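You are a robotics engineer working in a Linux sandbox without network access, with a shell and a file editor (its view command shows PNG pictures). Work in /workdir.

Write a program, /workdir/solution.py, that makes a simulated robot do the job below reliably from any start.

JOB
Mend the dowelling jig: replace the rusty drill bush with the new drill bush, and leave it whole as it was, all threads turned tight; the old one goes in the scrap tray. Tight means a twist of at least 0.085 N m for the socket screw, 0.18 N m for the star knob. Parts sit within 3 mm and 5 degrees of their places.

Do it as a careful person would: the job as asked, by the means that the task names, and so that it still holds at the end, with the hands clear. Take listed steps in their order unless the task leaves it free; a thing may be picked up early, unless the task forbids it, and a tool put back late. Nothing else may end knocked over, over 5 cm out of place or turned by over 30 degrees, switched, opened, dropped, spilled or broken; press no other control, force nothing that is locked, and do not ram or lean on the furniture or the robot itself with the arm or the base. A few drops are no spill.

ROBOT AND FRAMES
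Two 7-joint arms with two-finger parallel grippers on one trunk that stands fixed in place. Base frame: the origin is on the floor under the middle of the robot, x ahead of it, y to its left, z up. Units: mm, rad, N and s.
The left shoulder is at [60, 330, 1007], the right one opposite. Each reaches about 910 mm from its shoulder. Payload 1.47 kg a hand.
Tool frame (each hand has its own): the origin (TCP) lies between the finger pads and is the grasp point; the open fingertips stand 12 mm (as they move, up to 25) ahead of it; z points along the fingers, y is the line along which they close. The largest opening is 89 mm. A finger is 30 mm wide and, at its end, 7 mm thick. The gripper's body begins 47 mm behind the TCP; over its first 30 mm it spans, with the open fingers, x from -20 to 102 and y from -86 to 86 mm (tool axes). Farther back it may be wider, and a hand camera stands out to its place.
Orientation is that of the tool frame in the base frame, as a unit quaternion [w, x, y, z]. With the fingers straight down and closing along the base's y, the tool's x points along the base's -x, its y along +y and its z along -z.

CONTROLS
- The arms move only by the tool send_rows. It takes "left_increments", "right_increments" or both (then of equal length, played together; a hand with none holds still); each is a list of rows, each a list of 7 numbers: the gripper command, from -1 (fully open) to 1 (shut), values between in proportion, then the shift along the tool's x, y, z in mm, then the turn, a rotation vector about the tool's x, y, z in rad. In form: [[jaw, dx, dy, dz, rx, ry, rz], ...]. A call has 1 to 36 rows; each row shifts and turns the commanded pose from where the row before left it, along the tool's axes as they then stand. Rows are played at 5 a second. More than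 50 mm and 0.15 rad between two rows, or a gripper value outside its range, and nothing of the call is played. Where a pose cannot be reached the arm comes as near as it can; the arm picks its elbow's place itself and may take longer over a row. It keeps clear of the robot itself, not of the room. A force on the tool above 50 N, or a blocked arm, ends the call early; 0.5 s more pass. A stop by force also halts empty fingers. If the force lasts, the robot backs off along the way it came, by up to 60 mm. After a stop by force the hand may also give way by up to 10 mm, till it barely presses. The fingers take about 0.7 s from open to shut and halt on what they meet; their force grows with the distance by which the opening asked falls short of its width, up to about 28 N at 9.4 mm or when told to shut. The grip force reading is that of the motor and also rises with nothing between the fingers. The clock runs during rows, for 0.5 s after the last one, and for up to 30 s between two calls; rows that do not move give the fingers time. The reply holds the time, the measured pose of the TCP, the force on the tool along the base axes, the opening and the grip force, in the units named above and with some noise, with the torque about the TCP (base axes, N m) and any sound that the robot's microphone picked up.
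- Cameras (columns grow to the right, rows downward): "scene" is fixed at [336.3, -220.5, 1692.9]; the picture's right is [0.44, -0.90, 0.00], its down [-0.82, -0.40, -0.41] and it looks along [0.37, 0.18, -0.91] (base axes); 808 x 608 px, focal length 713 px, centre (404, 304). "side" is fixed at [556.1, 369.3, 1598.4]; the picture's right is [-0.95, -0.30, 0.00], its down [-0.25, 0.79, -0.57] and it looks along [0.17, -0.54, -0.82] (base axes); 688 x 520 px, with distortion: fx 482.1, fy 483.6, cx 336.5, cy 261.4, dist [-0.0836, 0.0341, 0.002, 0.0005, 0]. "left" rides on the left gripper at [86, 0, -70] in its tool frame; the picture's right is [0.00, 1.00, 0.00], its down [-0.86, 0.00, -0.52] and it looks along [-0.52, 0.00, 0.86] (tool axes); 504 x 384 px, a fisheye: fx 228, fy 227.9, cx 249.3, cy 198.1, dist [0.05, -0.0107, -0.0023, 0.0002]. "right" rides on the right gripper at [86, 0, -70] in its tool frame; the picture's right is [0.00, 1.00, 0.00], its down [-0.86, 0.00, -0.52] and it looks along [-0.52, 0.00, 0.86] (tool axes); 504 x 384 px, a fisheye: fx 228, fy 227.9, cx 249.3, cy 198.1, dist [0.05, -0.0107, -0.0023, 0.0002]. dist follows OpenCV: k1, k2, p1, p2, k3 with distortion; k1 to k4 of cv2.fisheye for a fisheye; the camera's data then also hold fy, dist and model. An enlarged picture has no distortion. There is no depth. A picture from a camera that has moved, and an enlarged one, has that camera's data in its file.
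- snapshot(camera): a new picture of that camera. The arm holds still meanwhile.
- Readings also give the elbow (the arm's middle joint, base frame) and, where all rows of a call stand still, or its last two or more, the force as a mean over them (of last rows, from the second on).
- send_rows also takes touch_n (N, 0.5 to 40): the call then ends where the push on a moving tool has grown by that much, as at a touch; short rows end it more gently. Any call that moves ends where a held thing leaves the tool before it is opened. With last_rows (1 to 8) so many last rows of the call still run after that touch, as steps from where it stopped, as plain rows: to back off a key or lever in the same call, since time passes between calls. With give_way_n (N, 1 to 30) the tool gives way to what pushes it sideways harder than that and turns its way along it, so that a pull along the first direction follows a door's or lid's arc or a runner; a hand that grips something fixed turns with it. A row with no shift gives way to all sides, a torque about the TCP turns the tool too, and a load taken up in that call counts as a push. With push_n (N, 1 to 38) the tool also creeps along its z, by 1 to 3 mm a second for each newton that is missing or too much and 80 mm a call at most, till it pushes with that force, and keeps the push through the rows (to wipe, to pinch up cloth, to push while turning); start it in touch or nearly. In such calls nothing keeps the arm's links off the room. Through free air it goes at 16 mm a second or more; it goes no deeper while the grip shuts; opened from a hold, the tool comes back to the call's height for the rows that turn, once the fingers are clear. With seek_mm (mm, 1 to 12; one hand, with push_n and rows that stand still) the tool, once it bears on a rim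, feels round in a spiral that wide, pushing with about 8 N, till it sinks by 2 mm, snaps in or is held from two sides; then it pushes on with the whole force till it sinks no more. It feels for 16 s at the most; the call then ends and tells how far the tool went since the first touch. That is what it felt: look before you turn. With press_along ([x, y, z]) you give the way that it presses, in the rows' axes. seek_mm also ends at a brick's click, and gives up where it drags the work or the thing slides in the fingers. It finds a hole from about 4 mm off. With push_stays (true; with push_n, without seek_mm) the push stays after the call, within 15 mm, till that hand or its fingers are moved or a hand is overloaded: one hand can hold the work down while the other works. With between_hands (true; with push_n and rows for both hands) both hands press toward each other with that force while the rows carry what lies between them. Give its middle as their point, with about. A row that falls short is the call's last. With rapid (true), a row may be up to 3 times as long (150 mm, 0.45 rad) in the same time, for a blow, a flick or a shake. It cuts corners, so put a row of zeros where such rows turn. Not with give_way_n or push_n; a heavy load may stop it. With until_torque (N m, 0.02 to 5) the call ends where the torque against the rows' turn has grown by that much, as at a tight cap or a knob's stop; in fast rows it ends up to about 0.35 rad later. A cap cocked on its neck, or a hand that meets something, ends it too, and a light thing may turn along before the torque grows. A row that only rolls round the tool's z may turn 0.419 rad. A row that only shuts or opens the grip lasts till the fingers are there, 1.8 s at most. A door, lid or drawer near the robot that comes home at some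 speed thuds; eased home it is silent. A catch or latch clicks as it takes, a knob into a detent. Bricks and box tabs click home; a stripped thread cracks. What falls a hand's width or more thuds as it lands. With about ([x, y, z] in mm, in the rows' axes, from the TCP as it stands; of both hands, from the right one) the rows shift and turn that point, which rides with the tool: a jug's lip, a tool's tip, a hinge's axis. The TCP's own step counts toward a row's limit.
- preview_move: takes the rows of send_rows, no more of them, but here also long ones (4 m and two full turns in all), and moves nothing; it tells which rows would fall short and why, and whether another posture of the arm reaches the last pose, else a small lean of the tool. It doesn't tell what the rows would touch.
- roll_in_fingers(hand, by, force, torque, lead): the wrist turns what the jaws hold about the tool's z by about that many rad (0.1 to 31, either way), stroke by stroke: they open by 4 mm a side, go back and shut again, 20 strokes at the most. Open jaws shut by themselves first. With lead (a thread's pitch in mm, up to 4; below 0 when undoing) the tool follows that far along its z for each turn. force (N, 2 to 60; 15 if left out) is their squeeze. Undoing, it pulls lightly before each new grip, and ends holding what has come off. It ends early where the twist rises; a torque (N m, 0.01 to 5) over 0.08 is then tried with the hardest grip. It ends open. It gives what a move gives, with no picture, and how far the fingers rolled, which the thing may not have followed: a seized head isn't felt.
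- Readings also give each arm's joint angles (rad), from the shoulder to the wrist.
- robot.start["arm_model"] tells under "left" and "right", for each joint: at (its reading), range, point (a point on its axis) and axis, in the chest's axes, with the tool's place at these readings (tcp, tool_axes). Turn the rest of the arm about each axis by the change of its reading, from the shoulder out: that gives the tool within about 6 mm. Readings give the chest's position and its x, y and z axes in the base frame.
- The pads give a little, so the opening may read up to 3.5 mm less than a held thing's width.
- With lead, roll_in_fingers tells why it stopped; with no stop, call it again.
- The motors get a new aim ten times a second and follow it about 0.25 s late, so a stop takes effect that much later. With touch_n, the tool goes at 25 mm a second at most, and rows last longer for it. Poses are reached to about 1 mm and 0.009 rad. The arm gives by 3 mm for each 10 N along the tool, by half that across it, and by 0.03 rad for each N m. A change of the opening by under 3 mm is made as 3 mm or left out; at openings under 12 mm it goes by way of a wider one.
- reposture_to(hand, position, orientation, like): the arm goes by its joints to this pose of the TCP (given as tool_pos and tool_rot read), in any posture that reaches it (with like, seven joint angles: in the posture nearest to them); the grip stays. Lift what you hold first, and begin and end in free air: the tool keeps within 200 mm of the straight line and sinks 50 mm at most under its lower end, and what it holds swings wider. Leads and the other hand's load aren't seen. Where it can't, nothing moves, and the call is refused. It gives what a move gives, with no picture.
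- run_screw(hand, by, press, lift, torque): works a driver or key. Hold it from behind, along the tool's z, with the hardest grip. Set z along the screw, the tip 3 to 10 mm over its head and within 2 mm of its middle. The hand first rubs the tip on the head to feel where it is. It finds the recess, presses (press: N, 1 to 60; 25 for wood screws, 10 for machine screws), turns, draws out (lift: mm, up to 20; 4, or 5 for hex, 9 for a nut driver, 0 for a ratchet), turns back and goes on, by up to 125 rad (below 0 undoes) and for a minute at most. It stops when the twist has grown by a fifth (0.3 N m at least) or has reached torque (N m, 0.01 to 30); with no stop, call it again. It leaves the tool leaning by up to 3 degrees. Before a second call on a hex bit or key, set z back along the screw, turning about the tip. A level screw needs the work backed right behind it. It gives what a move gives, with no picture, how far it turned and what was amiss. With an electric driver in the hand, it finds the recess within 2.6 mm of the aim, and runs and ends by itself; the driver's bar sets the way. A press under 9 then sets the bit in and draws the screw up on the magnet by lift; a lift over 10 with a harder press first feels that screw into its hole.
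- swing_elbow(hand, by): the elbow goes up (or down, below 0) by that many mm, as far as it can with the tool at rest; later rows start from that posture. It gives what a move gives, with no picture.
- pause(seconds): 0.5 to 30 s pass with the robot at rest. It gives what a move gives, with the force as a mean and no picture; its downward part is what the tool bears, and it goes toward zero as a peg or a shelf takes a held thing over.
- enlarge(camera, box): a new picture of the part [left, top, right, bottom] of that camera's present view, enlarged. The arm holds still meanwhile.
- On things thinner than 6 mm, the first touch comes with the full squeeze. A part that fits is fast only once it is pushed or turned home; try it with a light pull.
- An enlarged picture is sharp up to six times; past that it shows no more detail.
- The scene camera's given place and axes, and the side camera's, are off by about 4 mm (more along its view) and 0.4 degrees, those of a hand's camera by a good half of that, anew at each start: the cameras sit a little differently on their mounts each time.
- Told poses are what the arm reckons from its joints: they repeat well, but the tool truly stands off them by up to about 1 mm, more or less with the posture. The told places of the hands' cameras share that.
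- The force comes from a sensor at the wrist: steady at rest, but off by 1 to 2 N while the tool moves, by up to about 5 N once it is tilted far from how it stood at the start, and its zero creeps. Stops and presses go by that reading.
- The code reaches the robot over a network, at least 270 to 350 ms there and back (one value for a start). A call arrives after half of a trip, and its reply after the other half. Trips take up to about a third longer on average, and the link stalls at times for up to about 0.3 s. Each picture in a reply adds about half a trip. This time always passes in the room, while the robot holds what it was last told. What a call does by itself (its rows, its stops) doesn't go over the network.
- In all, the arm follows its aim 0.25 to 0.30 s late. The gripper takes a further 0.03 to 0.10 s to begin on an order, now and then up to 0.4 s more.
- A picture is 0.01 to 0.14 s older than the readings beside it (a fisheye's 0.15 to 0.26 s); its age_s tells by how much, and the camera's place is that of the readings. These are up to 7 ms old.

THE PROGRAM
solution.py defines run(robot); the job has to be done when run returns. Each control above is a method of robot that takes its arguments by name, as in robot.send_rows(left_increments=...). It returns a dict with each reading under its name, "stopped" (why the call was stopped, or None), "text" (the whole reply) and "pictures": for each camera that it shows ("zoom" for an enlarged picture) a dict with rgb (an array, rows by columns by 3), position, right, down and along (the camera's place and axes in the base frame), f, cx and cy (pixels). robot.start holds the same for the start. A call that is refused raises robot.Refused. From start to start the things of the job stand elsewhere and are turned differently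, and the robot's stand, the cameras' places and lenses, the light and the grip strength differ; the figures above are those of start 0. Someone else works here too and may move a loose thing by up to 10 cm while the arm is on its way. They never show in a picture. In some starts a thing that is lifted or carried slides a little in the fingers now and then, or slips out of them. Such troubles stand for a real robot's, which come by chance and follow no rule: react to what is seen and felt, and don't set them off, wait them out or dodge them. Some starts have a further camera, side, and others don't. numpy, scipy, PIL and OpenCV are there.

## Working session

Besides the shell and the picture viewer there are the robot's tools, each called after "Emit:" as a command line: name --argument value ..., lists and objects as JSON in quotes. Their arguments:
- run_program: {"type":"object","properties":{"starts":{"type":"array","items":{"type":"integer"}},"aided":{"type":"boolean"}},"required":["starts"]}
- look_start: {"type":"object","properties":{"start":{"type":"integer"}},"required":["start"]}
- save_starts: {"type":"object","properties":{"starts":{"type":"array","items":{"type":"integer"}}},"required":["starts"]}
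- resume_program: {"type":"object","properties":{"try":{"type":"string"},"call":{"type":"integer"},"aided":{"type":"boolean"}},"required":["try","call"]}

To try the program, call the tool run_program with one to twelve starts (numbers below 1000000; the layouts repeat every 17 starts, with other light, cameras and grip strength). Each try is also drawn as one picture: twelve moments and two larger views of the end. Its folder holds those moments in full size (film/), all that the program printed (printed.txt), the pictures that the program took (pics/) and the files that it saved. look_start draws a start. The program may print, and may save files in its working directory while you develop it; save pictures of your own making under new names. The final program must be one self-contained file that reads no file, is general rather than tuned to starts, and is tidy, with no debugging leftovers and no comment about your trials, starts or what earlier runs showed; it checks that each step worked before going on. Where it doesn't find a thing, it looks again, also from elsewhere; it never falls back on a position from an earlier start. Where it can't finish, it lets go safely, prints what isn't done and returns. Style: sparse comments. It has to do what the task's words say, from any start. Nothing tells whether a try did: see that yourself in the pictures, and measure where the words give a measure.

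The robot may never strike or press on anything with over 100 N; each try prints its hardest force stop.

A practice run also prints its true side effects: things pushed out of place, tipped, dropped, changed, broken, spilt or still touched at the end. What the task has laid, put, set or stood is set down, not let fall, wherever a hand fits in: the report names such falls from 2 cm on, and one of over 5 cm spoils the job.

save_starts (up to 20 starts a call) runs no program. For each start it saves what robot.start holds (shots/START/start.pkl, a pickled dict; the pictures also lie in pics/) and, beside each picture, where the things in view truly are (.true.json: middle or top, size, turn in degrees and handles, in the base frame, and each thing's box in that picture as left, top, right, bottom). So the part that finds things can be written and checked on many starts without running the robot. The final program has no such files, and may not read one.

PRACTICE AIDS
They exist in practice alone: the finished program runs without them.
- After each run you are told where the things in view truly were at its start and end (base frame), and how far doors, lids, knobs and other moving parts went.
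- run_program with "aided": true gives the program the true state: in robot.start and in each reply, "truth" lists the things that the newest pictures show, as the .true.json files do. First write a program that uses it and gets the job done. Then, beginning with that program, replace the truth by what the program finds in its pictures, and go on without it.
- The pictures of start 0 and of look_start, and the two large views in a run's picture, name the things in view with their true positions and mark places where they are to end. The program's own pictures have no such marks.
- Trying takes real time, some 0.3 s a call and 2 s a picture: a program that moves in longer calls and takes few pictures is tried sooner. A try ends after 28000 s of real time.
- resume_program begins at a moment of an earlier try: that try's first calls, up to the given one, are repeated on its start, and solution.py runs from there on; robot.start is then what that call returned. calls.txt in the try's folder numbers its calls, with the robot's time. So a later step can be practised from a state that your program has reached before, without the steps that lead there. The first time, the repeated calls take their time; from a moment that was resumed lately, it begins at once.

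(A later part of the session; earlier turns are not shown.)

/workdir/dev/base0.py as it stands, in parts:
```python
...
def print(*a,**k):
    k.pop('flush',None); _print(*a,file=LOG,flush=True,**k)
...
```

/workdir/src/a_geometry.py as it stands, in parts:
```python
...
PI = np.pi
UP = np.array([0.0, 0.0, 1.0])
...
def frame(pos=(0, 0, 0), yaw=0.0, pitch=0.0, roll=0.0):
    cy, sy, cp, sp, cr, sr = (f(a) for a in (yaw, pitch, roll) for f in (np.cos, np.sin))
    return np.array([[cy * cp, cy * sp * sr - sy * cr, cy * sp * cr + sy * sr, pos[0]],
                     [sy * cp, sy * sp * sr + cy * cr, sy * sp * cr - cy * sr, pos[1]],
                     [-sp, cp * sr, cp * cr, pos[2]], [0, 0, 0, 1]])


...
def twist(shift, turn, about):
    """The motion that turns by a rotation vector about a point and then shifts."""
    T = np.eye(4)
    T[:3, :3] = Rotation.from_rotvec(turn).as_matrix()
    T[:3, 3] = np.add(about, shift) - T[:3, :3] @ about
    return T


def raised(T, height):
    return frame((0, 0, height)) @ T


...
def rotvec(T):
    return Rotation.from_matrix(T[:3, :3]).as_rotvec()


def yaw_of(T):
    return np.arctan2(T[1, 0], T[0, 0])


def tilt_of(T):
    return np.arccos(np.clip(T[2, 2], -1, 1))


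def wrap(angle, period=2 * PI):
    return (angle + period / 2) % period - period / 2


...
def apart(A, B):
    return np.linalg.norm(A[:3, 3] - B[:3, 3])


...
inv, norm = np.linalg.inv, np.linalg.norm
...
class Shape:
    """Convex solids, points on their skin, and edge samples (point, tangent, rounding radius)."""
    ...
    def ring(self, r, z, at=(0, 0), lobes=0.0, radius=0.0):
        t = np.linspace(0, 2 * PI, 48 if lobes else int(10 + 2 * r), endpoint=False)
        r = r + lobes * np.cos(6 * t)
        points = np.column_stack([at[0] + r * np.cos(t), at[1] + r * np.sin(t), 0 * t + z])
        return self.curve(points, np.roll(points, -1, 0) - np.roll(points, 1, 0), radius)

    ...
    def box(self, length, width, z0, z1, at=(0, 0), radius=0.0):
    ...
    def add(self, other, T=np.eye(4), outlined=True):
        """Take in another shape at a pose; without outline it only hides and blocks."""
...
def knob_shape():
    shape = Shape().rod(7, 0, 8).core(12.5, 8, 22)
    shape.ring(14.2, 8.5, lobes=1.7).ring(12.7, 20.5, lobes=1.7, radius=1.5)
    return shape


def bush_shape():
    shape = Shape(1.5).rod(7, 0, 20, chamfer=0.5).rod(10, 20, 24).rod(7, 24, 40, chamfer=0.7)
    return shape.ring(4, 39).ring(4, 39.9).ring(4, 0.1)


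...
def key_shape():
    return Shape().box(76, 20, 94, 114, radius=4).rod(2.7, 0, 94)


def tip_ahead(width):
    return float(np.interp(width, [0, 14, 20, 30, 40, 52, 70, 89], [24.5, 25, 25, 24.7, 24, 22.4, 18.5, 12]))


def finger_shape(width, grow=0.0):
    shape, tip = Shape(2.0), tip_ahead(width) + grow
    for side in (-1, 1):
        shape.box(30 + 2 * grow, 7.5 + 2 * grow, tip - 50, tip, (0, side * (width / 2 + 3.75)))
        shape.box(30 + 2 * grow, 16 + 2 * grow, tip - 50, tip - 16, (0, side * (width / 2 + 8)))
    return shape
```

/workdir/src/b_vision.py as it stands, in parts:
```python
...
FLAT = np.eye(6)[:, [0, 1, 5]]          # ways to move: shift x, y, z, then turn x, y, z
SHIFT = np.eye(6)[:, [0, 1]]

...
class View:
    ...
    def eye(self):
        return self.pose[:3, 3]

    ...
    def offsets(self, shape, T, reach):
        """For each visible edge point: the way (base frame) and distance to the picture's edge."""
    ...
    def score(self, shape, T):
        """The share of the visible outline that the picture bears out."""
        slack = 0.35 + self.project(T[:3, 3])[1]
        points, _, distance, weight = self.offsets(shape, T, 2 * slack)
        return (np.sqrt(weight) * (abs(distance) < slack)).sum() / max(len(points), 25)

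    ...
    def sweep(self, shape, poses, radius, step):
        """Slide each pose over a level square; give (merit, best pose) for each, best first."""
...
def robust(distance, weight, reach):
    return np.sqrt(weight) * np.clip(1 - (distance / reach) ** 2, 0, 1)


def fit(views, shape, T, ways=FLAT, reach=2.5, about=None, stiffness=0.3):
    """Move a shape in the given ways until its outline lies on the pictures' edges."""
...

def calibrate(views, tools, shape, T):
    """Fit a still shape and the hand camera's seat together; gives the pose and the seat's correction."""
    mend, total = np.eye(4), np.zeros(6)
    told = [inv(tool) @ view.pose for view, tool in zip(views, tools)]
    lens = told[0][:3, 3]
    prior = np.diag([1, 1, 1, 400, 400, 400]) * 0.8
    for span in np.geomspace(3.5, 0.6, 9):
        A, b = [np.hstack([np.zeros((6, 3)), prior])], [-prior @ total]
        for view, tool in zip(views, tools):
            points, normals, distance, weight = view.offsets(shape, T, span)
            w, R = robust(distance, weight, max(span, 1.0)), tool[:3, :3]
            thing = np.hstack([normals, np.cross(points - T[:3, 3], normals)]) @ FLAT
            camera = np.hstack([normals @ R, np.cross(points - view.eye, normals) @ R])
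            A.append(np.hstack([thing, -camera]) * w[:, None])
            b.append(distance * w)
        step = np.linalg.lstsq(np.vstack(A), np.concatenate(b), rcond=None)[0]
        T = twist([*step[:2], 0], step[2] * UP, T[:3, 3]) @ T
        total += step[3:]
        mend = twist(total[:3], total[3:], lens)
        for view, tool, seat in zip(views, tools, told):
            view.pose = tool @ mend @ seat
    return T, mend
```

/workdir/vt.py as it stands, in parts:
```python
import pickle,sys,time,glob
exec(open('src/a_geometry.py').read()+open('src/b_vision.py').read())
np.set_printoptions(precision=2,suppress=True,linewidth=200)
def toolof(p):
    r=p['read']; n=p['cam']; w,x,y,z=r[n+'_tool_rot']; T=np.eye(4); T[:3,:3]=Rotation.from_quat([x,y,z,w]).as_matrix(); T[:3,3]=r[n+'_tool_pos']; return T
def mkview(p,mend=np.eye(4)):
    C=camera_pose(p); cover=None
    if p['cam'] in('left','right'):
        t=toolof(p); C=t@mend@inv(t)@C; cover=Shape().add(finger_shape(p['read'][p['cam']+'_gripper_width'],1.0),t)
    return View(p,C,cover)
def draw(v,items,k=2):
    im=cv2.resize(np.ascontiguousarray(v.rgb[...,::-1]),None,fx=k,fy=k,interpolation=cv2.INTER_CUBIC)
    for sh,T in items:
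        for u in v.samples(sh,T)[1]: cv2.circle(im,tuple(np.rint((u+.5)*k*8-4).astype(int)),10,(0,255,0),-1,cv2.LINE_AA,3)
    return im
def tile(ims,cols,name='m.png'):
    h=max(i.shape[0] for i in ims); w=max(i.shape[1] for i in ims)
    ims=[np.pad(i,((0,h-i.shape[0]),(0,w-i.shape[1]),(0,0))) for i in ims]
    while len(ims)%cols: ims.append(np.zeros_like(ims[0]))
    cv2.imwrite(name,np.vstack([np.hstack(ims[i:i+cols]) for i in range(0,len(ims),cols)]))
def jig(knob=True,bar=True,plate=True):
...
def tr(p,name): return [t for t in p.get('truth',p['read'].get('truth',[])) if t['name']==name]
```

View /workdir/m.png

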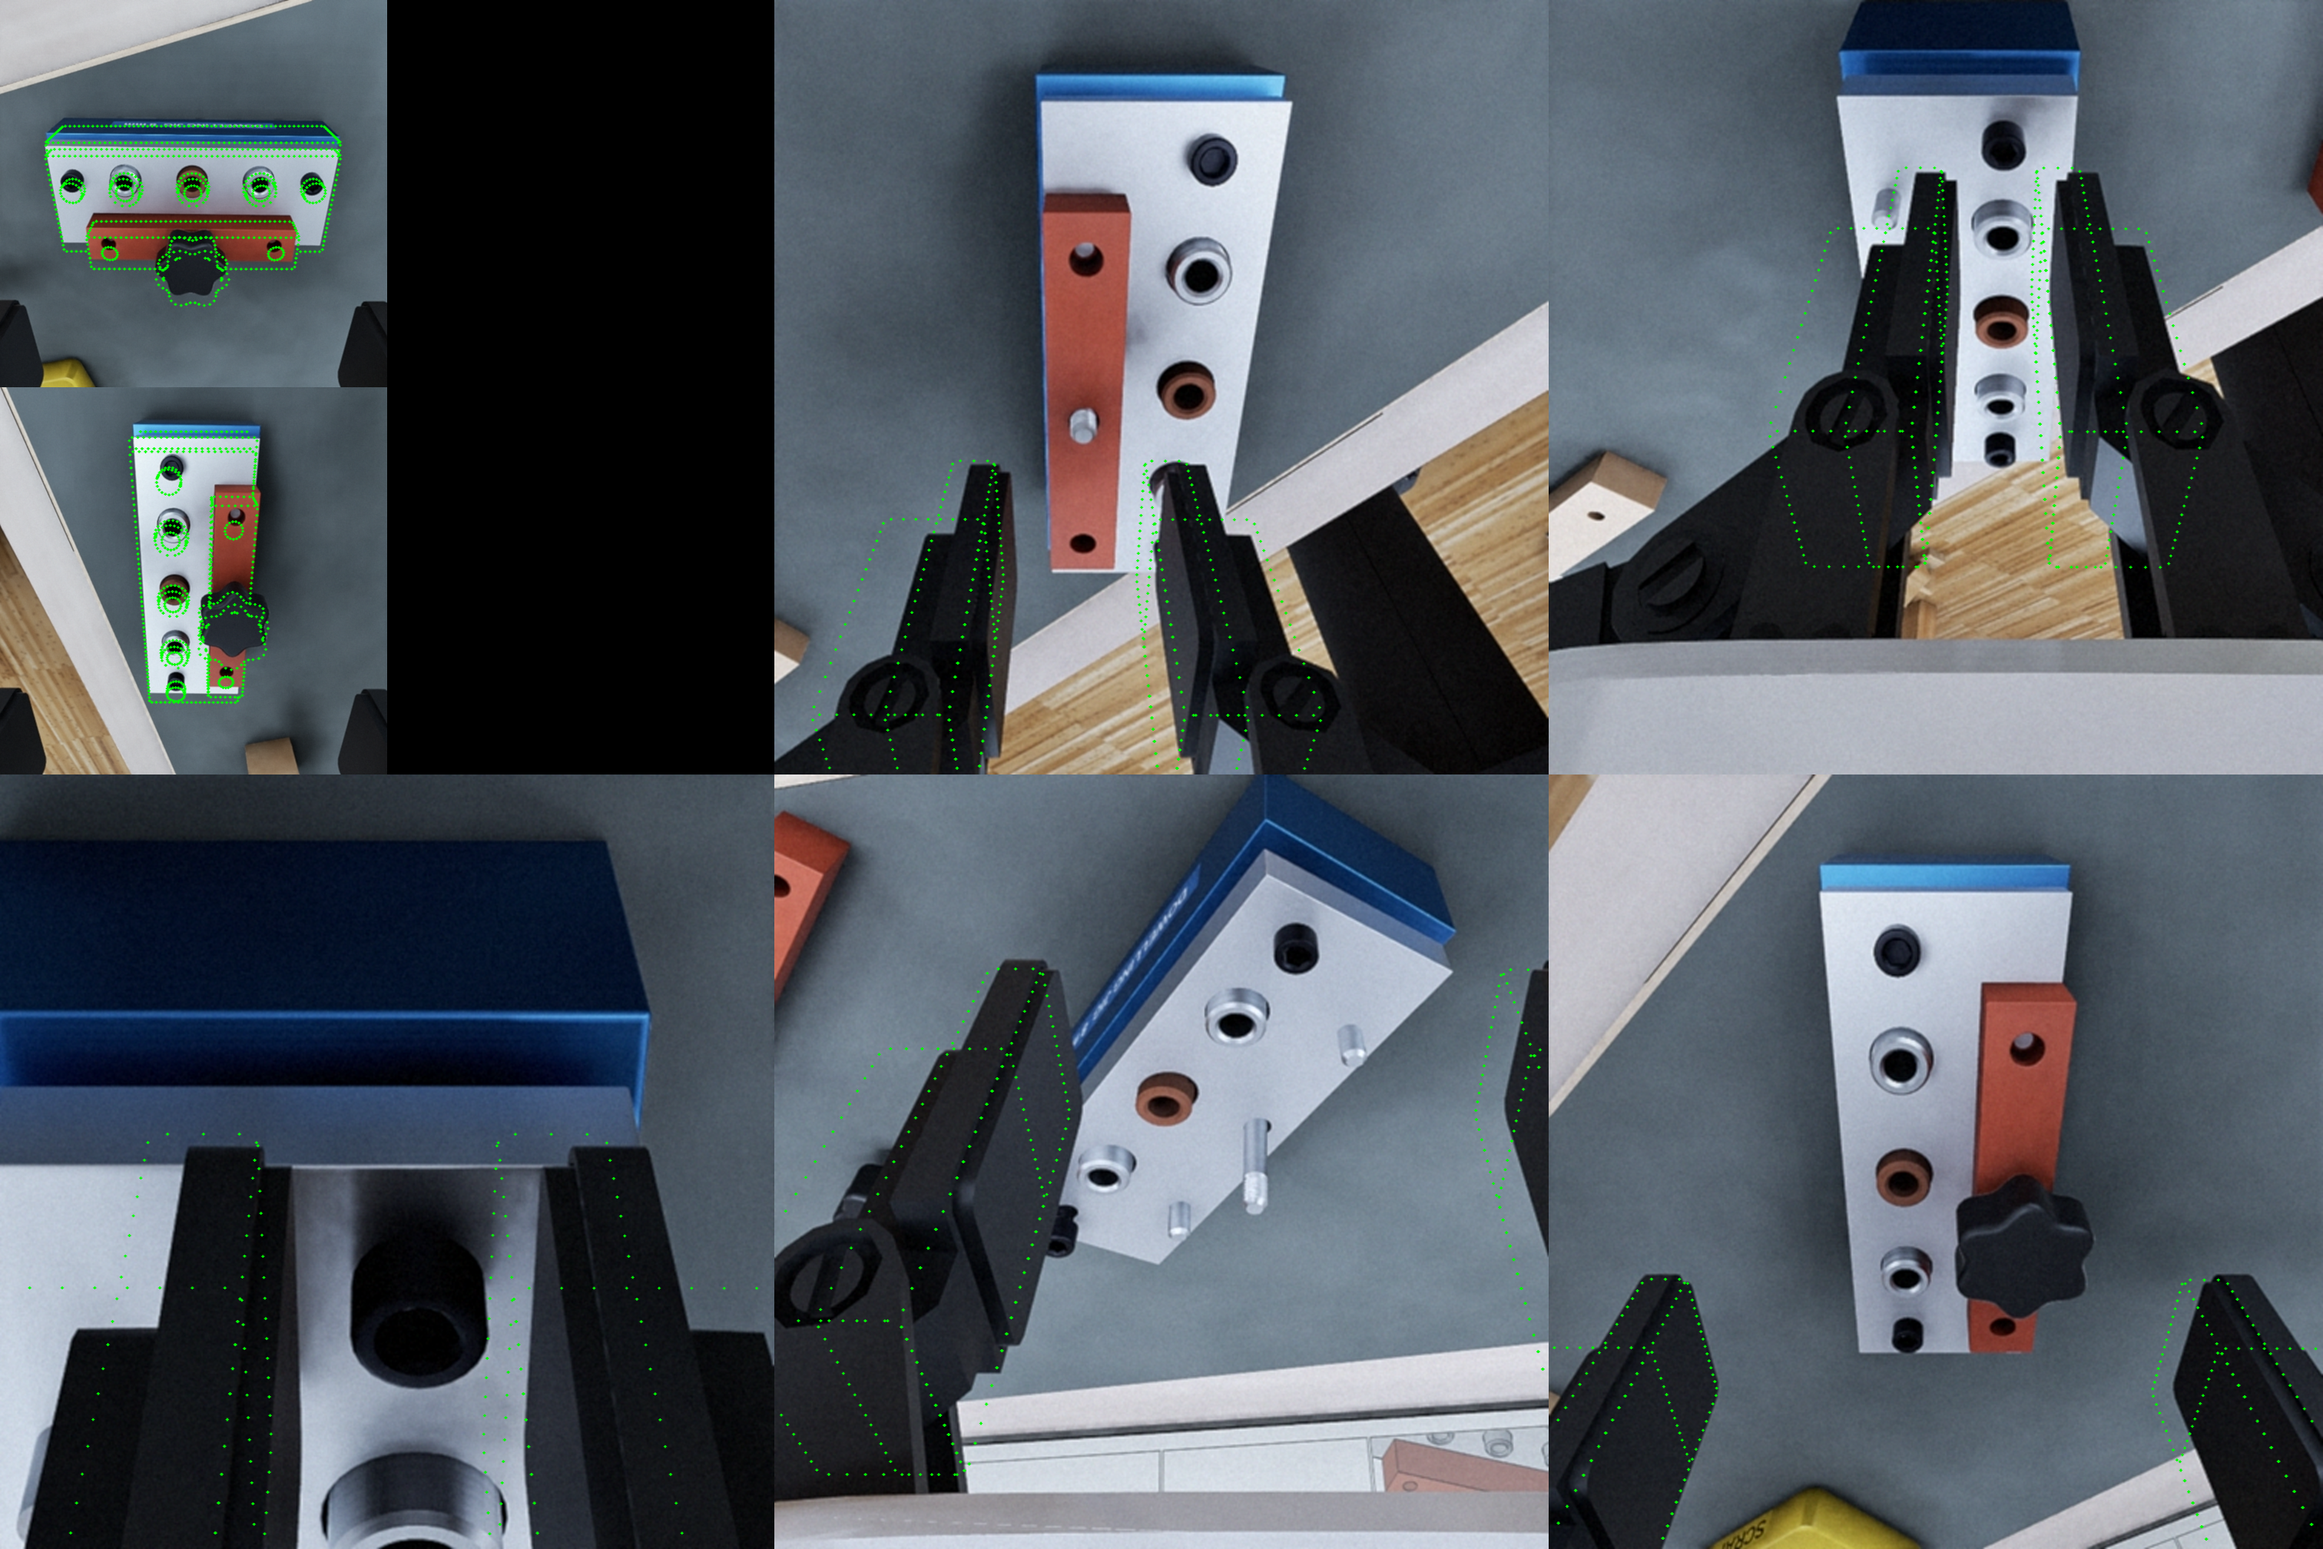

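```bash
cd /workdir; python3 - <<'E'
import re
s=open('src/a_geometry.py').read()
s=s[:s.index('def finger_shape')]+'''def finger_shape(width, grow=0.0):
    shape, tip = Shape(2.0), tip_ahead(width) + grow
    for side in (-1, 1):
        for thick, back in ((7, 0), (13, 17), (24, 37)):
            shape.box(30 + 2 * grow, thick + 2 * grow, tip - 55, tip - back, (0, side * (width + thick) / 2))
    return shape
'''
open('src/a_geometry.py','w').write(s)
s=open('src/b_vision.py').read()
s=s[:s.index('def calibrate')]+'''def calibrate(views, tools, shape, poses):
    """From one still shape, found in each of several hand pictures: its pose and the camera seat's error."""
    told = [inv(tool) @ view.pose for view, tool in zip(views, tools)]
    A = np.vstack([np.hstack([np.eye(2), -tool[:2, :2]]) for tool in tools])
    x, y, *shift = np.linalg.lstsq(A, np.concatenate([T[:2, 3] for T in poses]), rcond=None)[0]
    T = frame((x, y, np.mean([T[2, 3] for T in poses])), yaw_of(poses[0]))
    error = np.array([*shift, 0, 0, 0, 0])
    prior = np.diag([0.3, 0.3, 100, 300, 300, 300])
    for span in np.geomspace(2.0, 0.6, 7):
        A, b = [np.hstack([np.zeros((6, 4)), prior])], [-prior @ error]
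        for view, tool, seat in zip(views, tools, told):
            view.pose = tool @ twist(error[:3], error[3:], seat[:3, 3]) @ seat
            points, normals, distance, weight = view.offsets(shape, T, span)
            w, R = robust(distance, weight, max(span, 1.0)), tool[:3, :3]
            thing = np.hstack([normals, np.cross(points - T[:3, 3], normals)]) @ LEVEL
            camera = np.hstack([normals @ R, np.cross(points - view.eye, normals) @ R])
            A.append(np.hstack([thing, -camera]) * w[:, None])
            b.append(distance * w)
        step = np.linalg.lstsq(np.vstack(A), np.concatenate(b), rcond=None)[0]
        T = twist(step[:3], step[3] * UP, T[:3, 3]) @ T
        error += step[4:]
    return T, twist(error[:3], error[3:], told[0][:3, 3])
'''
s=s.replace("SHIFT = np.eye(6)[:, [0, 1]]","LEVEL = np.eye(6)[:, [0, 1, 2, 5]]\nSHIFT = np.eye(6)[:, [0, 1]]")
open('src/b_vision.py','w').write(s)
E
cat > t1.py <<'E'
exec(open('vt.py').read())
J=jig(); M={}
for s in range(1,13):
    S=[p for p in pickle.load(open(f'runs/007_start{s}/shots.pkl','rb')) if p['tag']=='jig']
    if len(S)<3: continue
    b=tr(S[0],'dowelling jig body')[0]; T0=frame((*b['centre'][:2],749),np.radians(b['yaw']))
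    V=[mkview(p) for p in S]; tools=[toolof(p) for p in S]; t0=time.time()
    one=[v.sweep(J,[frame((5,-4,0))@T0@frame(yaw=a) for a in np.radians([-4,-2,0,2,4])],14,1.5)[0] for v in V]
    one=[fit([v],J,o[1],LEVEL) for v,o in zip(V,one)]
    T,mend=calibrate(V,tools,J,one); M[s]=(mend,T)
    two=[fit([v],J,T,LEVEL) for v in V]
    print(s,'err',T[:3,3]-T0[:3,3],'%.2f'%np.degrees(wrap(yaw_of(T)-yaw_of(T0))),'raw',np.array([norm(o[:2,3]-T[:2,3]) for o in one]),'cal',np.array([apart(o,T) for o in two]),'seat',(inv(tools[0])@V[0].pose)[:3,3],np.degrees(rotvec(mend)),'score',np.array([v.score(J,T) for v in V]),'%.1fs'%(time.time()-t0))
pickle.dump(M,open('mends.pkl','wb'))
E
python3 t1.py
cat > t3.py <<'E'
exec(open('vt.py').read())
import json
def load(n):
    p=json.load(open(f'runs/002_start0/pics/{n:03d}_zoom.json')); p={k:np.array(v) if isinstance(v,list) else v for k,v in p.items()}
    p['rgb']=cv2.imread(f'runs/002_start0/pics/{n:03d}_zoom.png')[...,::-1].copy(); return p
print({k:v for k,v in load(8).items() if k!='rgb'})
E
python3 t3.py
```

```text
1 err [ 1.54 -0.25 -2.9 ] -0.60 raw [4.63 4.74 4.8 ] cal [0.22 0.24 0.11] seat [ 80.98   2.14 -68.65] [ 0.21  0.11 -0.02] score [0.95 0.91 0.93] 1.6s
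2 err [ 0.75  0.71 -0.18] 0.01 raw [0.95 0.99 0.97] cal [0.36 0.18 0.25] seat [ 83.59  -1.15 -70.17] [0.04 0.3  0.01] score [0.94 0.92 0.91] 1.5s
3 err [1.21 0.55 0.15] -0.20 raw [1.61 1.26 1.8 ] cal [0.22 0.47 0.26] seat [ 83.94   2.1  -70.72] [-0.1   0.27  0.03] score [0.97 0.9  0.94] 1.5s
4 err [ 0.09  0.82 -0.95] -0.37 raw [1.86 1.93 1.88] cal [0.14 0.15 0.05] seat [ 85.79  -0.58 -70.56] [0.01 0.06 0.  ] score [0.96 0.92 0.94] 1.5s
5 err [ 1.96  1.42 -0.5 ] -0.13 raw [1.9  1.6  1.73] cal [0.16 0.28 0.17] seat [ 83.64  -0.06 -71.23] [0.12 0.05 0.01] score [0.95 0.87 0.93] 1.5s
6 err [-0.37  2.46 -4.68] -0.60 raw [0.46 0.4  0.41] cal [0.21 0.26 0.3 ] seat [ 86.22   1.45 -70.15] [-0.13  0.08  0.  ] score [0.95 0.93 0.92] 1.5s
7 err [-1.63  0.17 -1.51] 0.16 raw [1.11 0.99 1.24] cal [0.08 0.14 0.2 ] seat [ 86.77   0.21 -70.68] [ 0.04  0.15 -0.  ] score [0.94 0.89 0.94] 1.5s
8 err [ 0.48 -0.49  0.15] 0.06 raw [2.8  2.72 2.67] cal [0.22 0.17 0.15] seat [ 85.54  -1.64 -70.24] [0.11 0.11 0.01] score [0.96 0.92 0.93] 1.3s
9 err [-0.96 -1.17  0.34] -0.52 raw [0.65 0.84 0.49] cal [0.03 0.19 0.18] seat [ 85.72  -0.9  -70.45] [0.   0.12 0.  ] score [0.96 0.96 0.96] 1.2s
10 err [ 1.03 -0.69 -2.17] 0.50 raw [1.37 1.69 1.12] cal [0.12 0.35 0.38] seat [ 86.48  -0.82 -70.61] [ 0.   -0.01 -0.05] score [0.94 0.89 0.92] 1.3s
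11 err [-2.13  0.16 -0.81] -0.05 raw [1.77 1.93 1.91] cal [0.1  0.13 0.08] seat [ 87.54   1.18 -70.15] [ 0.04  0.03 -0.02] score [0.97 0.94 0.94] 1.3s
12 err [-0.6  -0.79 -2.9 ] -0.10 raw [1.38 1.37 1.39] cal [0.28 0.22 0.12] seat [ 85.91   0.18 -70.34] [-0.06  0.04 -0.  ] score [0.94 0.93 0.93] 1.3s
{'position': array([ 336.3, -220.5, 1692.9]), 'right': array([ 0.44, -0.9 ,  0.  ]), 'down': array([-0.82, -0.4 , -0.41]), 'along': array([ 0.37,  0.18, -0.91]), 'f': 5418.3, 'cx': 1460.4, 'cy': 486.4, 'age_s': 0.04}
```

```bash
cd /workdir; cat > t3.py <<'E'
exec(open('vt.py').read())
def back(v,uv,z):
    d=v.pose[:3,:3]@np.array([*((np.array(uv)-v.centre)/v.f),1]); return v.eye+d*(z-v.eye[2])/d[2]
# start 0 calibration from run 003 and 009
J=jig(); S=pickle.load(open('runs/003_start0/shots.pkl','rb')); S=[S[i] for i in(5,7,9)]
V=[mkview(p) for p in S]; tools=[toolof(p) for p in S]; T0=frame((637,-106,749),np.radians(-43))
one=[fit([v],J,v.sweep(J,[T0],8,1.5)[0][1],LEVEL) for v in V]; T,m=calibrate(V,tools,J,one); print(T[:3,3],(inv(tools[0])@V[0].pose)[:3,3],[v.score(J,T) for v in V])
M=pickle.load(open('mends.pkl','rb')); M[0]=(m,T); pickle.dump(M,open('mends.pkl','wb')); dz=T[2,3]-749
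S=pickle.load(open('runs/011_start0/shots.pkl','rb')); ims=[]
blk=Shape().box(36,36,0,45).ring(3.7,45); K=key_shape()
for i in (0,1,3):
    v=mkview(S[i],m); Tk=frame((633,-349,753+dz),-PI/2) if i<3 else frame((633,-349,813+dz),-PI/2)
    Tk=fit([v],K,v.sweep(K,[Tk],6,1)[0][1],np.eye(6)); 
    v.cover.add(K,Tk); Tb=frame((633,-350,749+dz)); Tb=fit([v],blk,v.sweep(blk,[Tb],6,1)[0][1],LEVEL); print(Tk[:3,3],np.degrees(tilt_of(Tk)),Tb[:3,3],v.score(blk,Tb))
    im=draw(v,[(blk,Tb)]); v.cover=None; im2=draw(v,[(K,Tk)]); ims.append(np.where((im==(0,255,0)).all(2,keepdims=True),im,im2)); print(v.score(K,Tk))
S=pickle.load(open('runs/010_start0/shots.pkl','rb')); v=mkview(S[0],m); N=knob_shape(); b=tr(S[0],'star knob')[0]
Tn=v.sweep(N,[frame((*b['centre'][:2],749+dz),a) for a in np.radians(range(0,60,5))],6,1)[0][1]; Tn=fit([v],N,Tn,LEVEL); print(Tn[:3,3],b,v.score(N,Tn)); ims.append(draw(v,[(N,Tn)]))
S=pickle.load(open('runs/006_start0/shots.pkl','rb')); v=mkview(S[1],m); t=toolof(S[1]); Tn=frame((*t[:2,3],t[2,3]-26+dz),yaw_of(t))
Tn=v.sweep(N,[raised(Tn,h) for h in range(-6,7)],3,0.7)[0][1]; Tn=fit([v],N,Tn,LEVEL); print((inv(t)@Tn)[:3,3],v.score(N,Tn)); ims.append(draw(v,[(N,Tn)]))
S=pickle.load(open('runs/007_start3/shots.pkl','rb')); v=mkview(S[2]); t=toolof(S[2]); B=bush_shape(); Tn=frame((*t[:2,3],749))
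Tn=v.sweep(B,[raised(Tn,h) for h in range(-6,7)],4,0.7)[0][1]; Tn=fit([v],B,Tn,np.eye(6)[:,:5]); print((inv(t)@Tn)[:3,3],np.degrees(tilt_of(Tn)),v.score(B,Tn)); ims.append(draw(v,[(B,Tn)]))
tile(ims,3)
E
python3 t3.py
```

```text
[ 635.84 -105.02  749.69] [ 84.65  -3.03 -70.21] [np.float64(0.8935122988316105), np.float64(0.8893758367137471), np.float64(0.9426290624478606)]
[ 637.45 -349.32  752.6 ] 3.7109455211020204 [ 634.74 -351.12  755.07] 0.7115384615384616
0.7629696428736422
[ 634.69 -345.8   751.93] 2.2526762473073174 [ 633.61 -351.89  751.26] 0.9435542338325225
1.0
[ 632.59 -347.2   812.47] 0.4563757402552991 [ 633.82 -352.06  751.71] 0.8182982470612594
0.8664367955931528
[ 698.24 -228.45  746.9 ] {'name': 'star knob', 'centre': [699.0, -228.0, 760.0], 'size': [32.0, 28.0, 22.0], 'yaw': -163.0, 'tilt': 0, 'foot_top_z': [749.0, 771.0]} 0.7281396694260106
[ 0.23 -0.4  33.6 ] 0.7242885204030093
[-1.88  2.04 56.05] 1.3011893399126453 0.866066379477643
```

View /workdir/m.png

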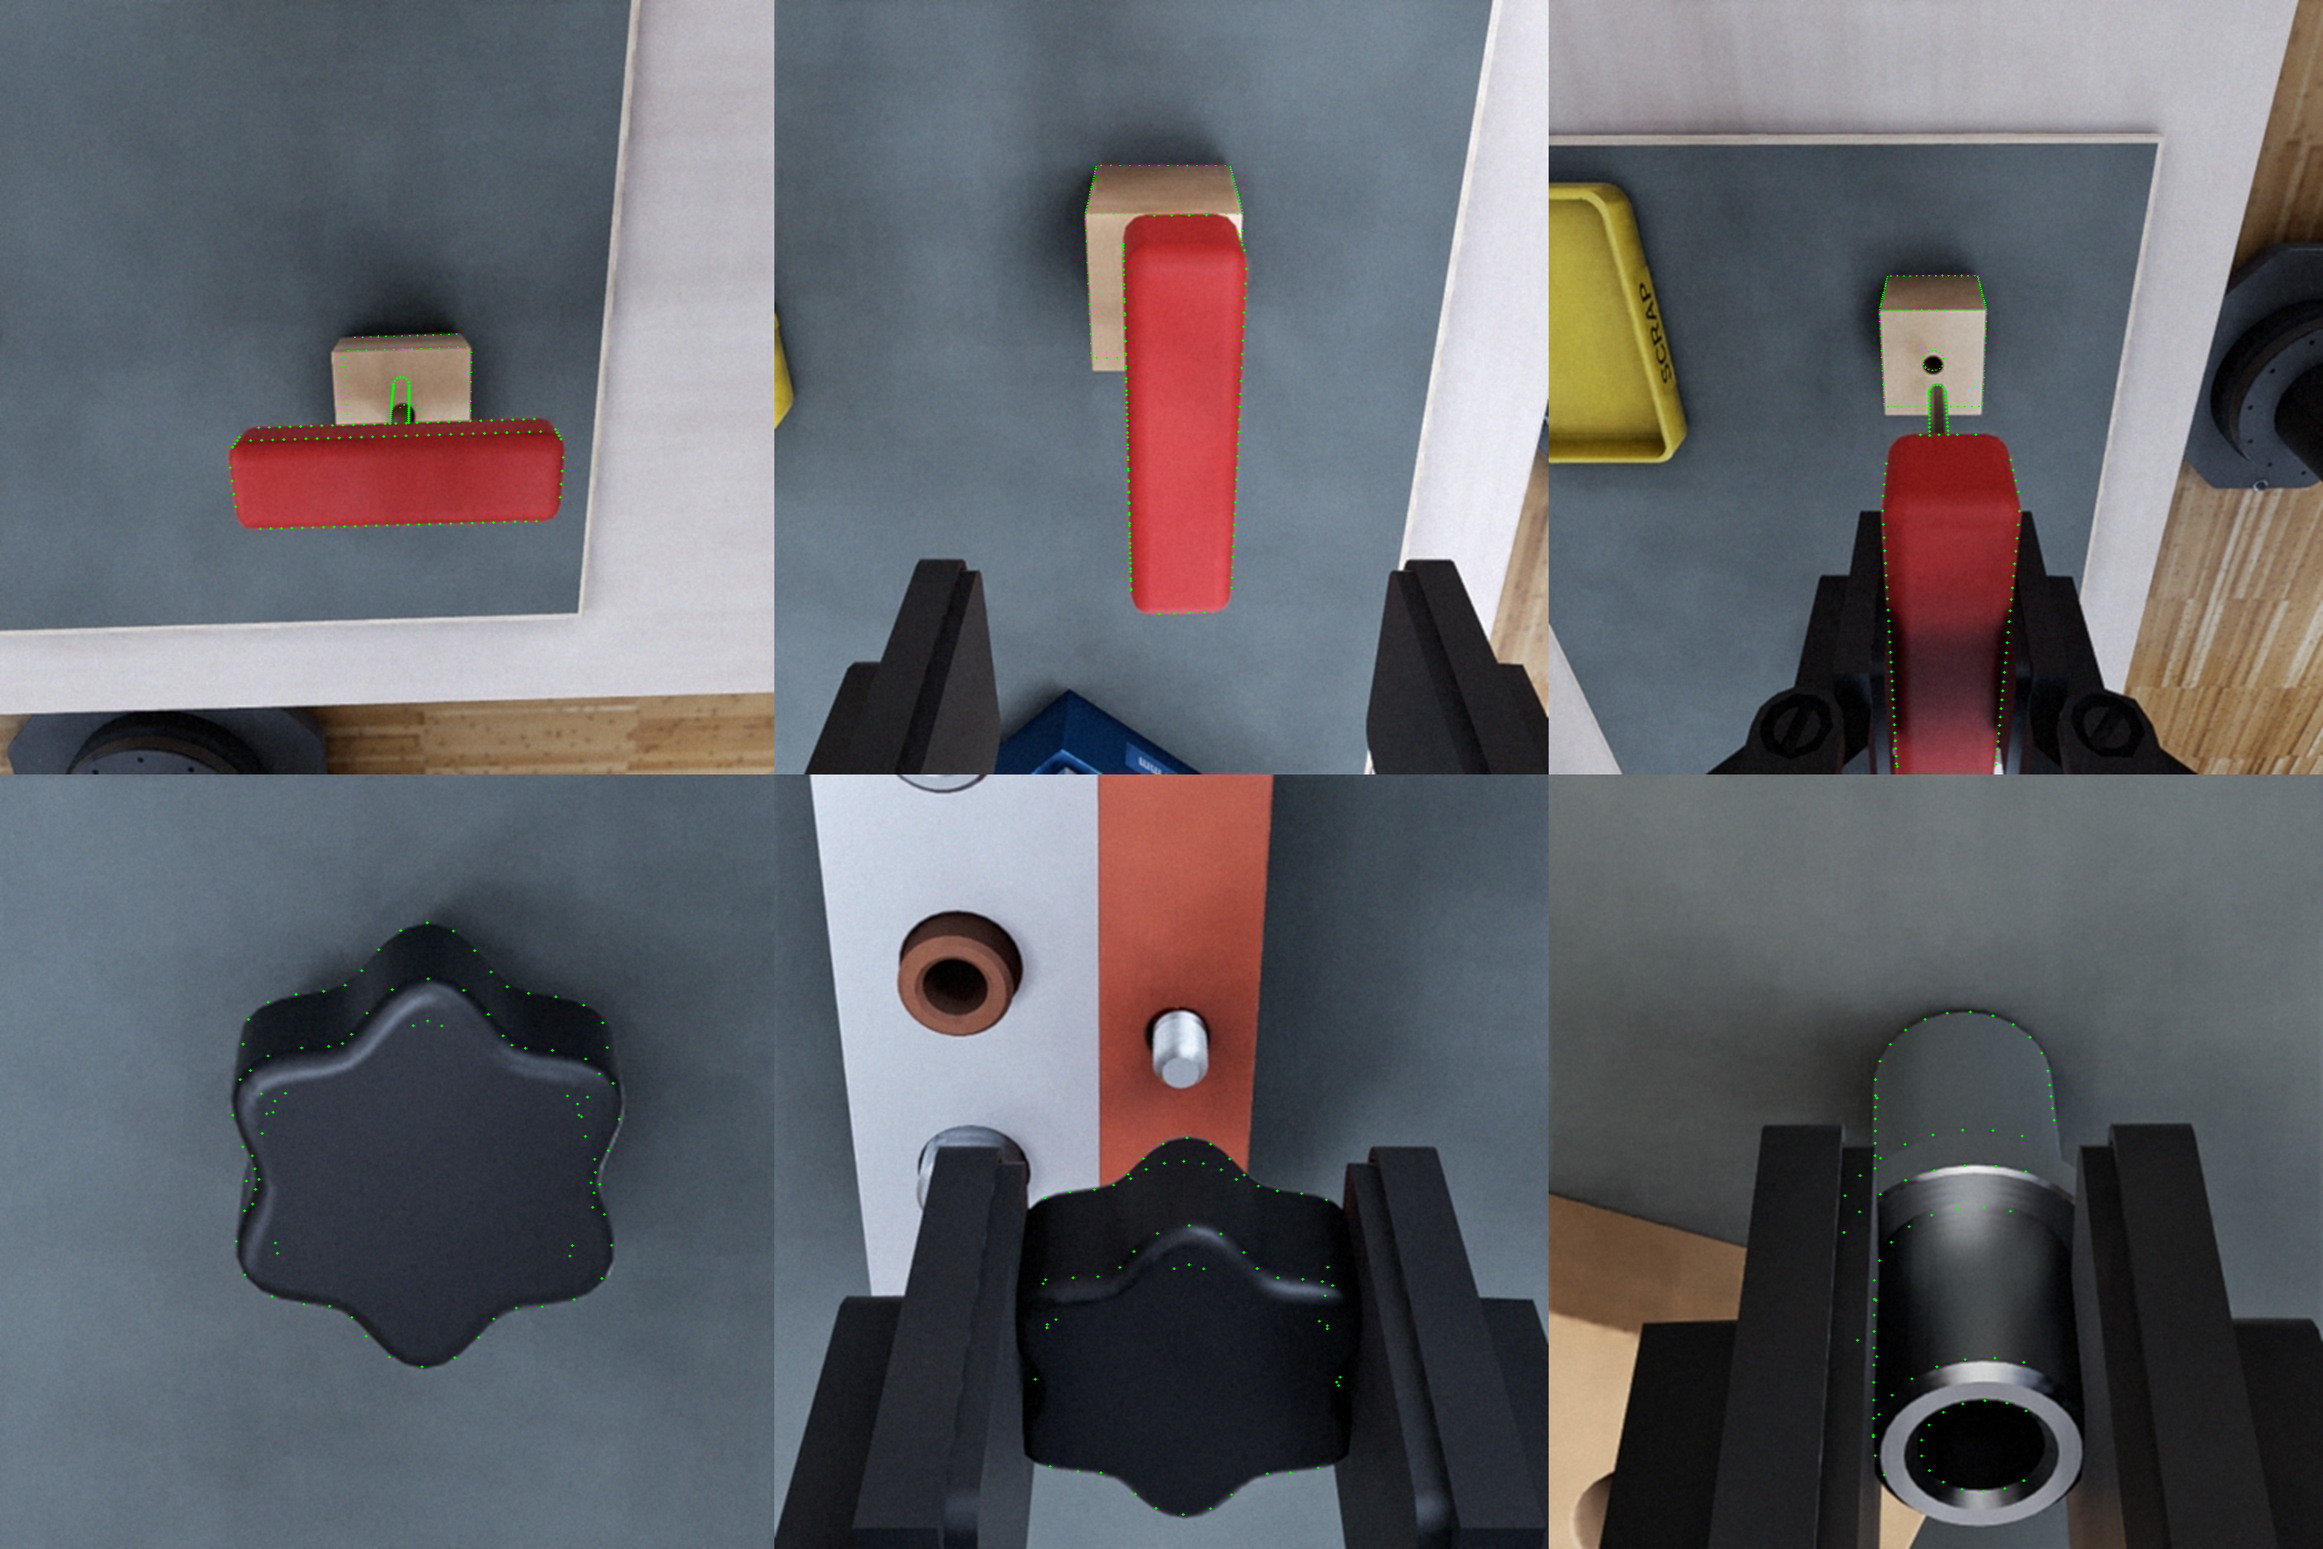

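```bash
cd /workdir; cat > t4.py <<'E'
exec(open('vt.py').read())
# back-project block corners in start pictures
import json
def back(v,uv,z):
    d=v.pose[:3,:3]@np.array([*((np.array(uv)-v.centre)/v.f),1]); return v.eye+d*(z-v.eye[2])/d[2]
st=pickle.load(open('shots/0/start.pkl','rb')); 
def load(n,cam):
    p=json.load(open(f'runs/002_start0/pics/{n:03d}_zoom.json')); p={k:np.array(v) if isinstance(v,list) else v for k,v in p.items()}
    for k in('right','down','along','position'): p[k]=st['pictures'][cam][k]
    p['rgb']=cv2.imread(f'runs/002_start0/pics/{n:03d}_zoom.png')[...,::-1].copy(); p['cam']=cam; return mkview(p)
J=jig(); T0=frame((637,-106,749),np.radians(-43))
for cam,n in(('scene',5),('side',6)):
    v=load(n,cam); T=fit([v],J,v.sweep(J,[T0],16,1.5)[0][1]); print(cam,T[:2,3]-T0[:2,3],v.score(J,T),v.size)
    globals()['d'+cam]=T[:3,3]-T0[:3,3]
k=808/480
v=load(8,'scene')
for z in (761,765,769):
    print(z,[ (back(v,np.array(u)*k,z)-dscene-[705,-100,0])[:2] for u in((110,115),(382,238),(340,313),(63,188))])
print('foot',[ (back(v,np.array(u)*k,749)-dscene-[705,-100,0])[:2] for u in((340,331),(68,206))])
v=load(12,'scene')
for z in (761,765,769):
    print(z,[ (back(v,np.array(u)*k,z)-dscene-[705,-100,0])[:2] for u in((212,86),(349,146),(275,266),(135,207))])
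print('foot',[ (back(v,np.array(u)*k,749)-dscene-[705,-100,0])[:2] for u in((280,293),(140,232))])
S=pickle.load(open('runs/011_start0/shots.pkl','rb')); m=pickle.load(open('mends.pkl','rb'))[0][0]
E
python3 t4.py
```

```text
scene [7.6  7.54] 0.9133029569448503 [808 608]
side [-3.72 -2.93] 0.9220804850980462 [688 516]
761 [array([-54.96, 301.97]), array([-54.72, 200.83]), array([-83.32, 199.88]), array([-84.14, 301.76])]
765 [array([-56.34, 300.12]), array([-56.1 , 199.42]), array([-84.57, 198.48]), array([-85.39, 299.92])]
769 [array([-57.72, 298.27]), array([-57.48, 198.  ]), array([-85.83, 197.07]), array([-86.64, 298.07])]
foot [array([-85.  , 200.99]), array([-85.21, 302.4 ])]
761 [array([101.25, 282.06]), array([100.78, 241.89]), array([ 61.64, 241.68]), array([ 61.25, 281.85])]
765 [array([ 99.2, 280.3]), array([ 98.74, 240.3 ]), array([ 59.76, 240.1 ]), array([ 59.38, 280.1 ])]
769 [array([ 97.15, 278.54]), array([ 96.69, 238.71]), array([ 57.88, 238.51]), array([ 57.5 , 278.34])]
foot [array([ 60.9 , 241.46]), array([ 60.99, 282.29])]
```

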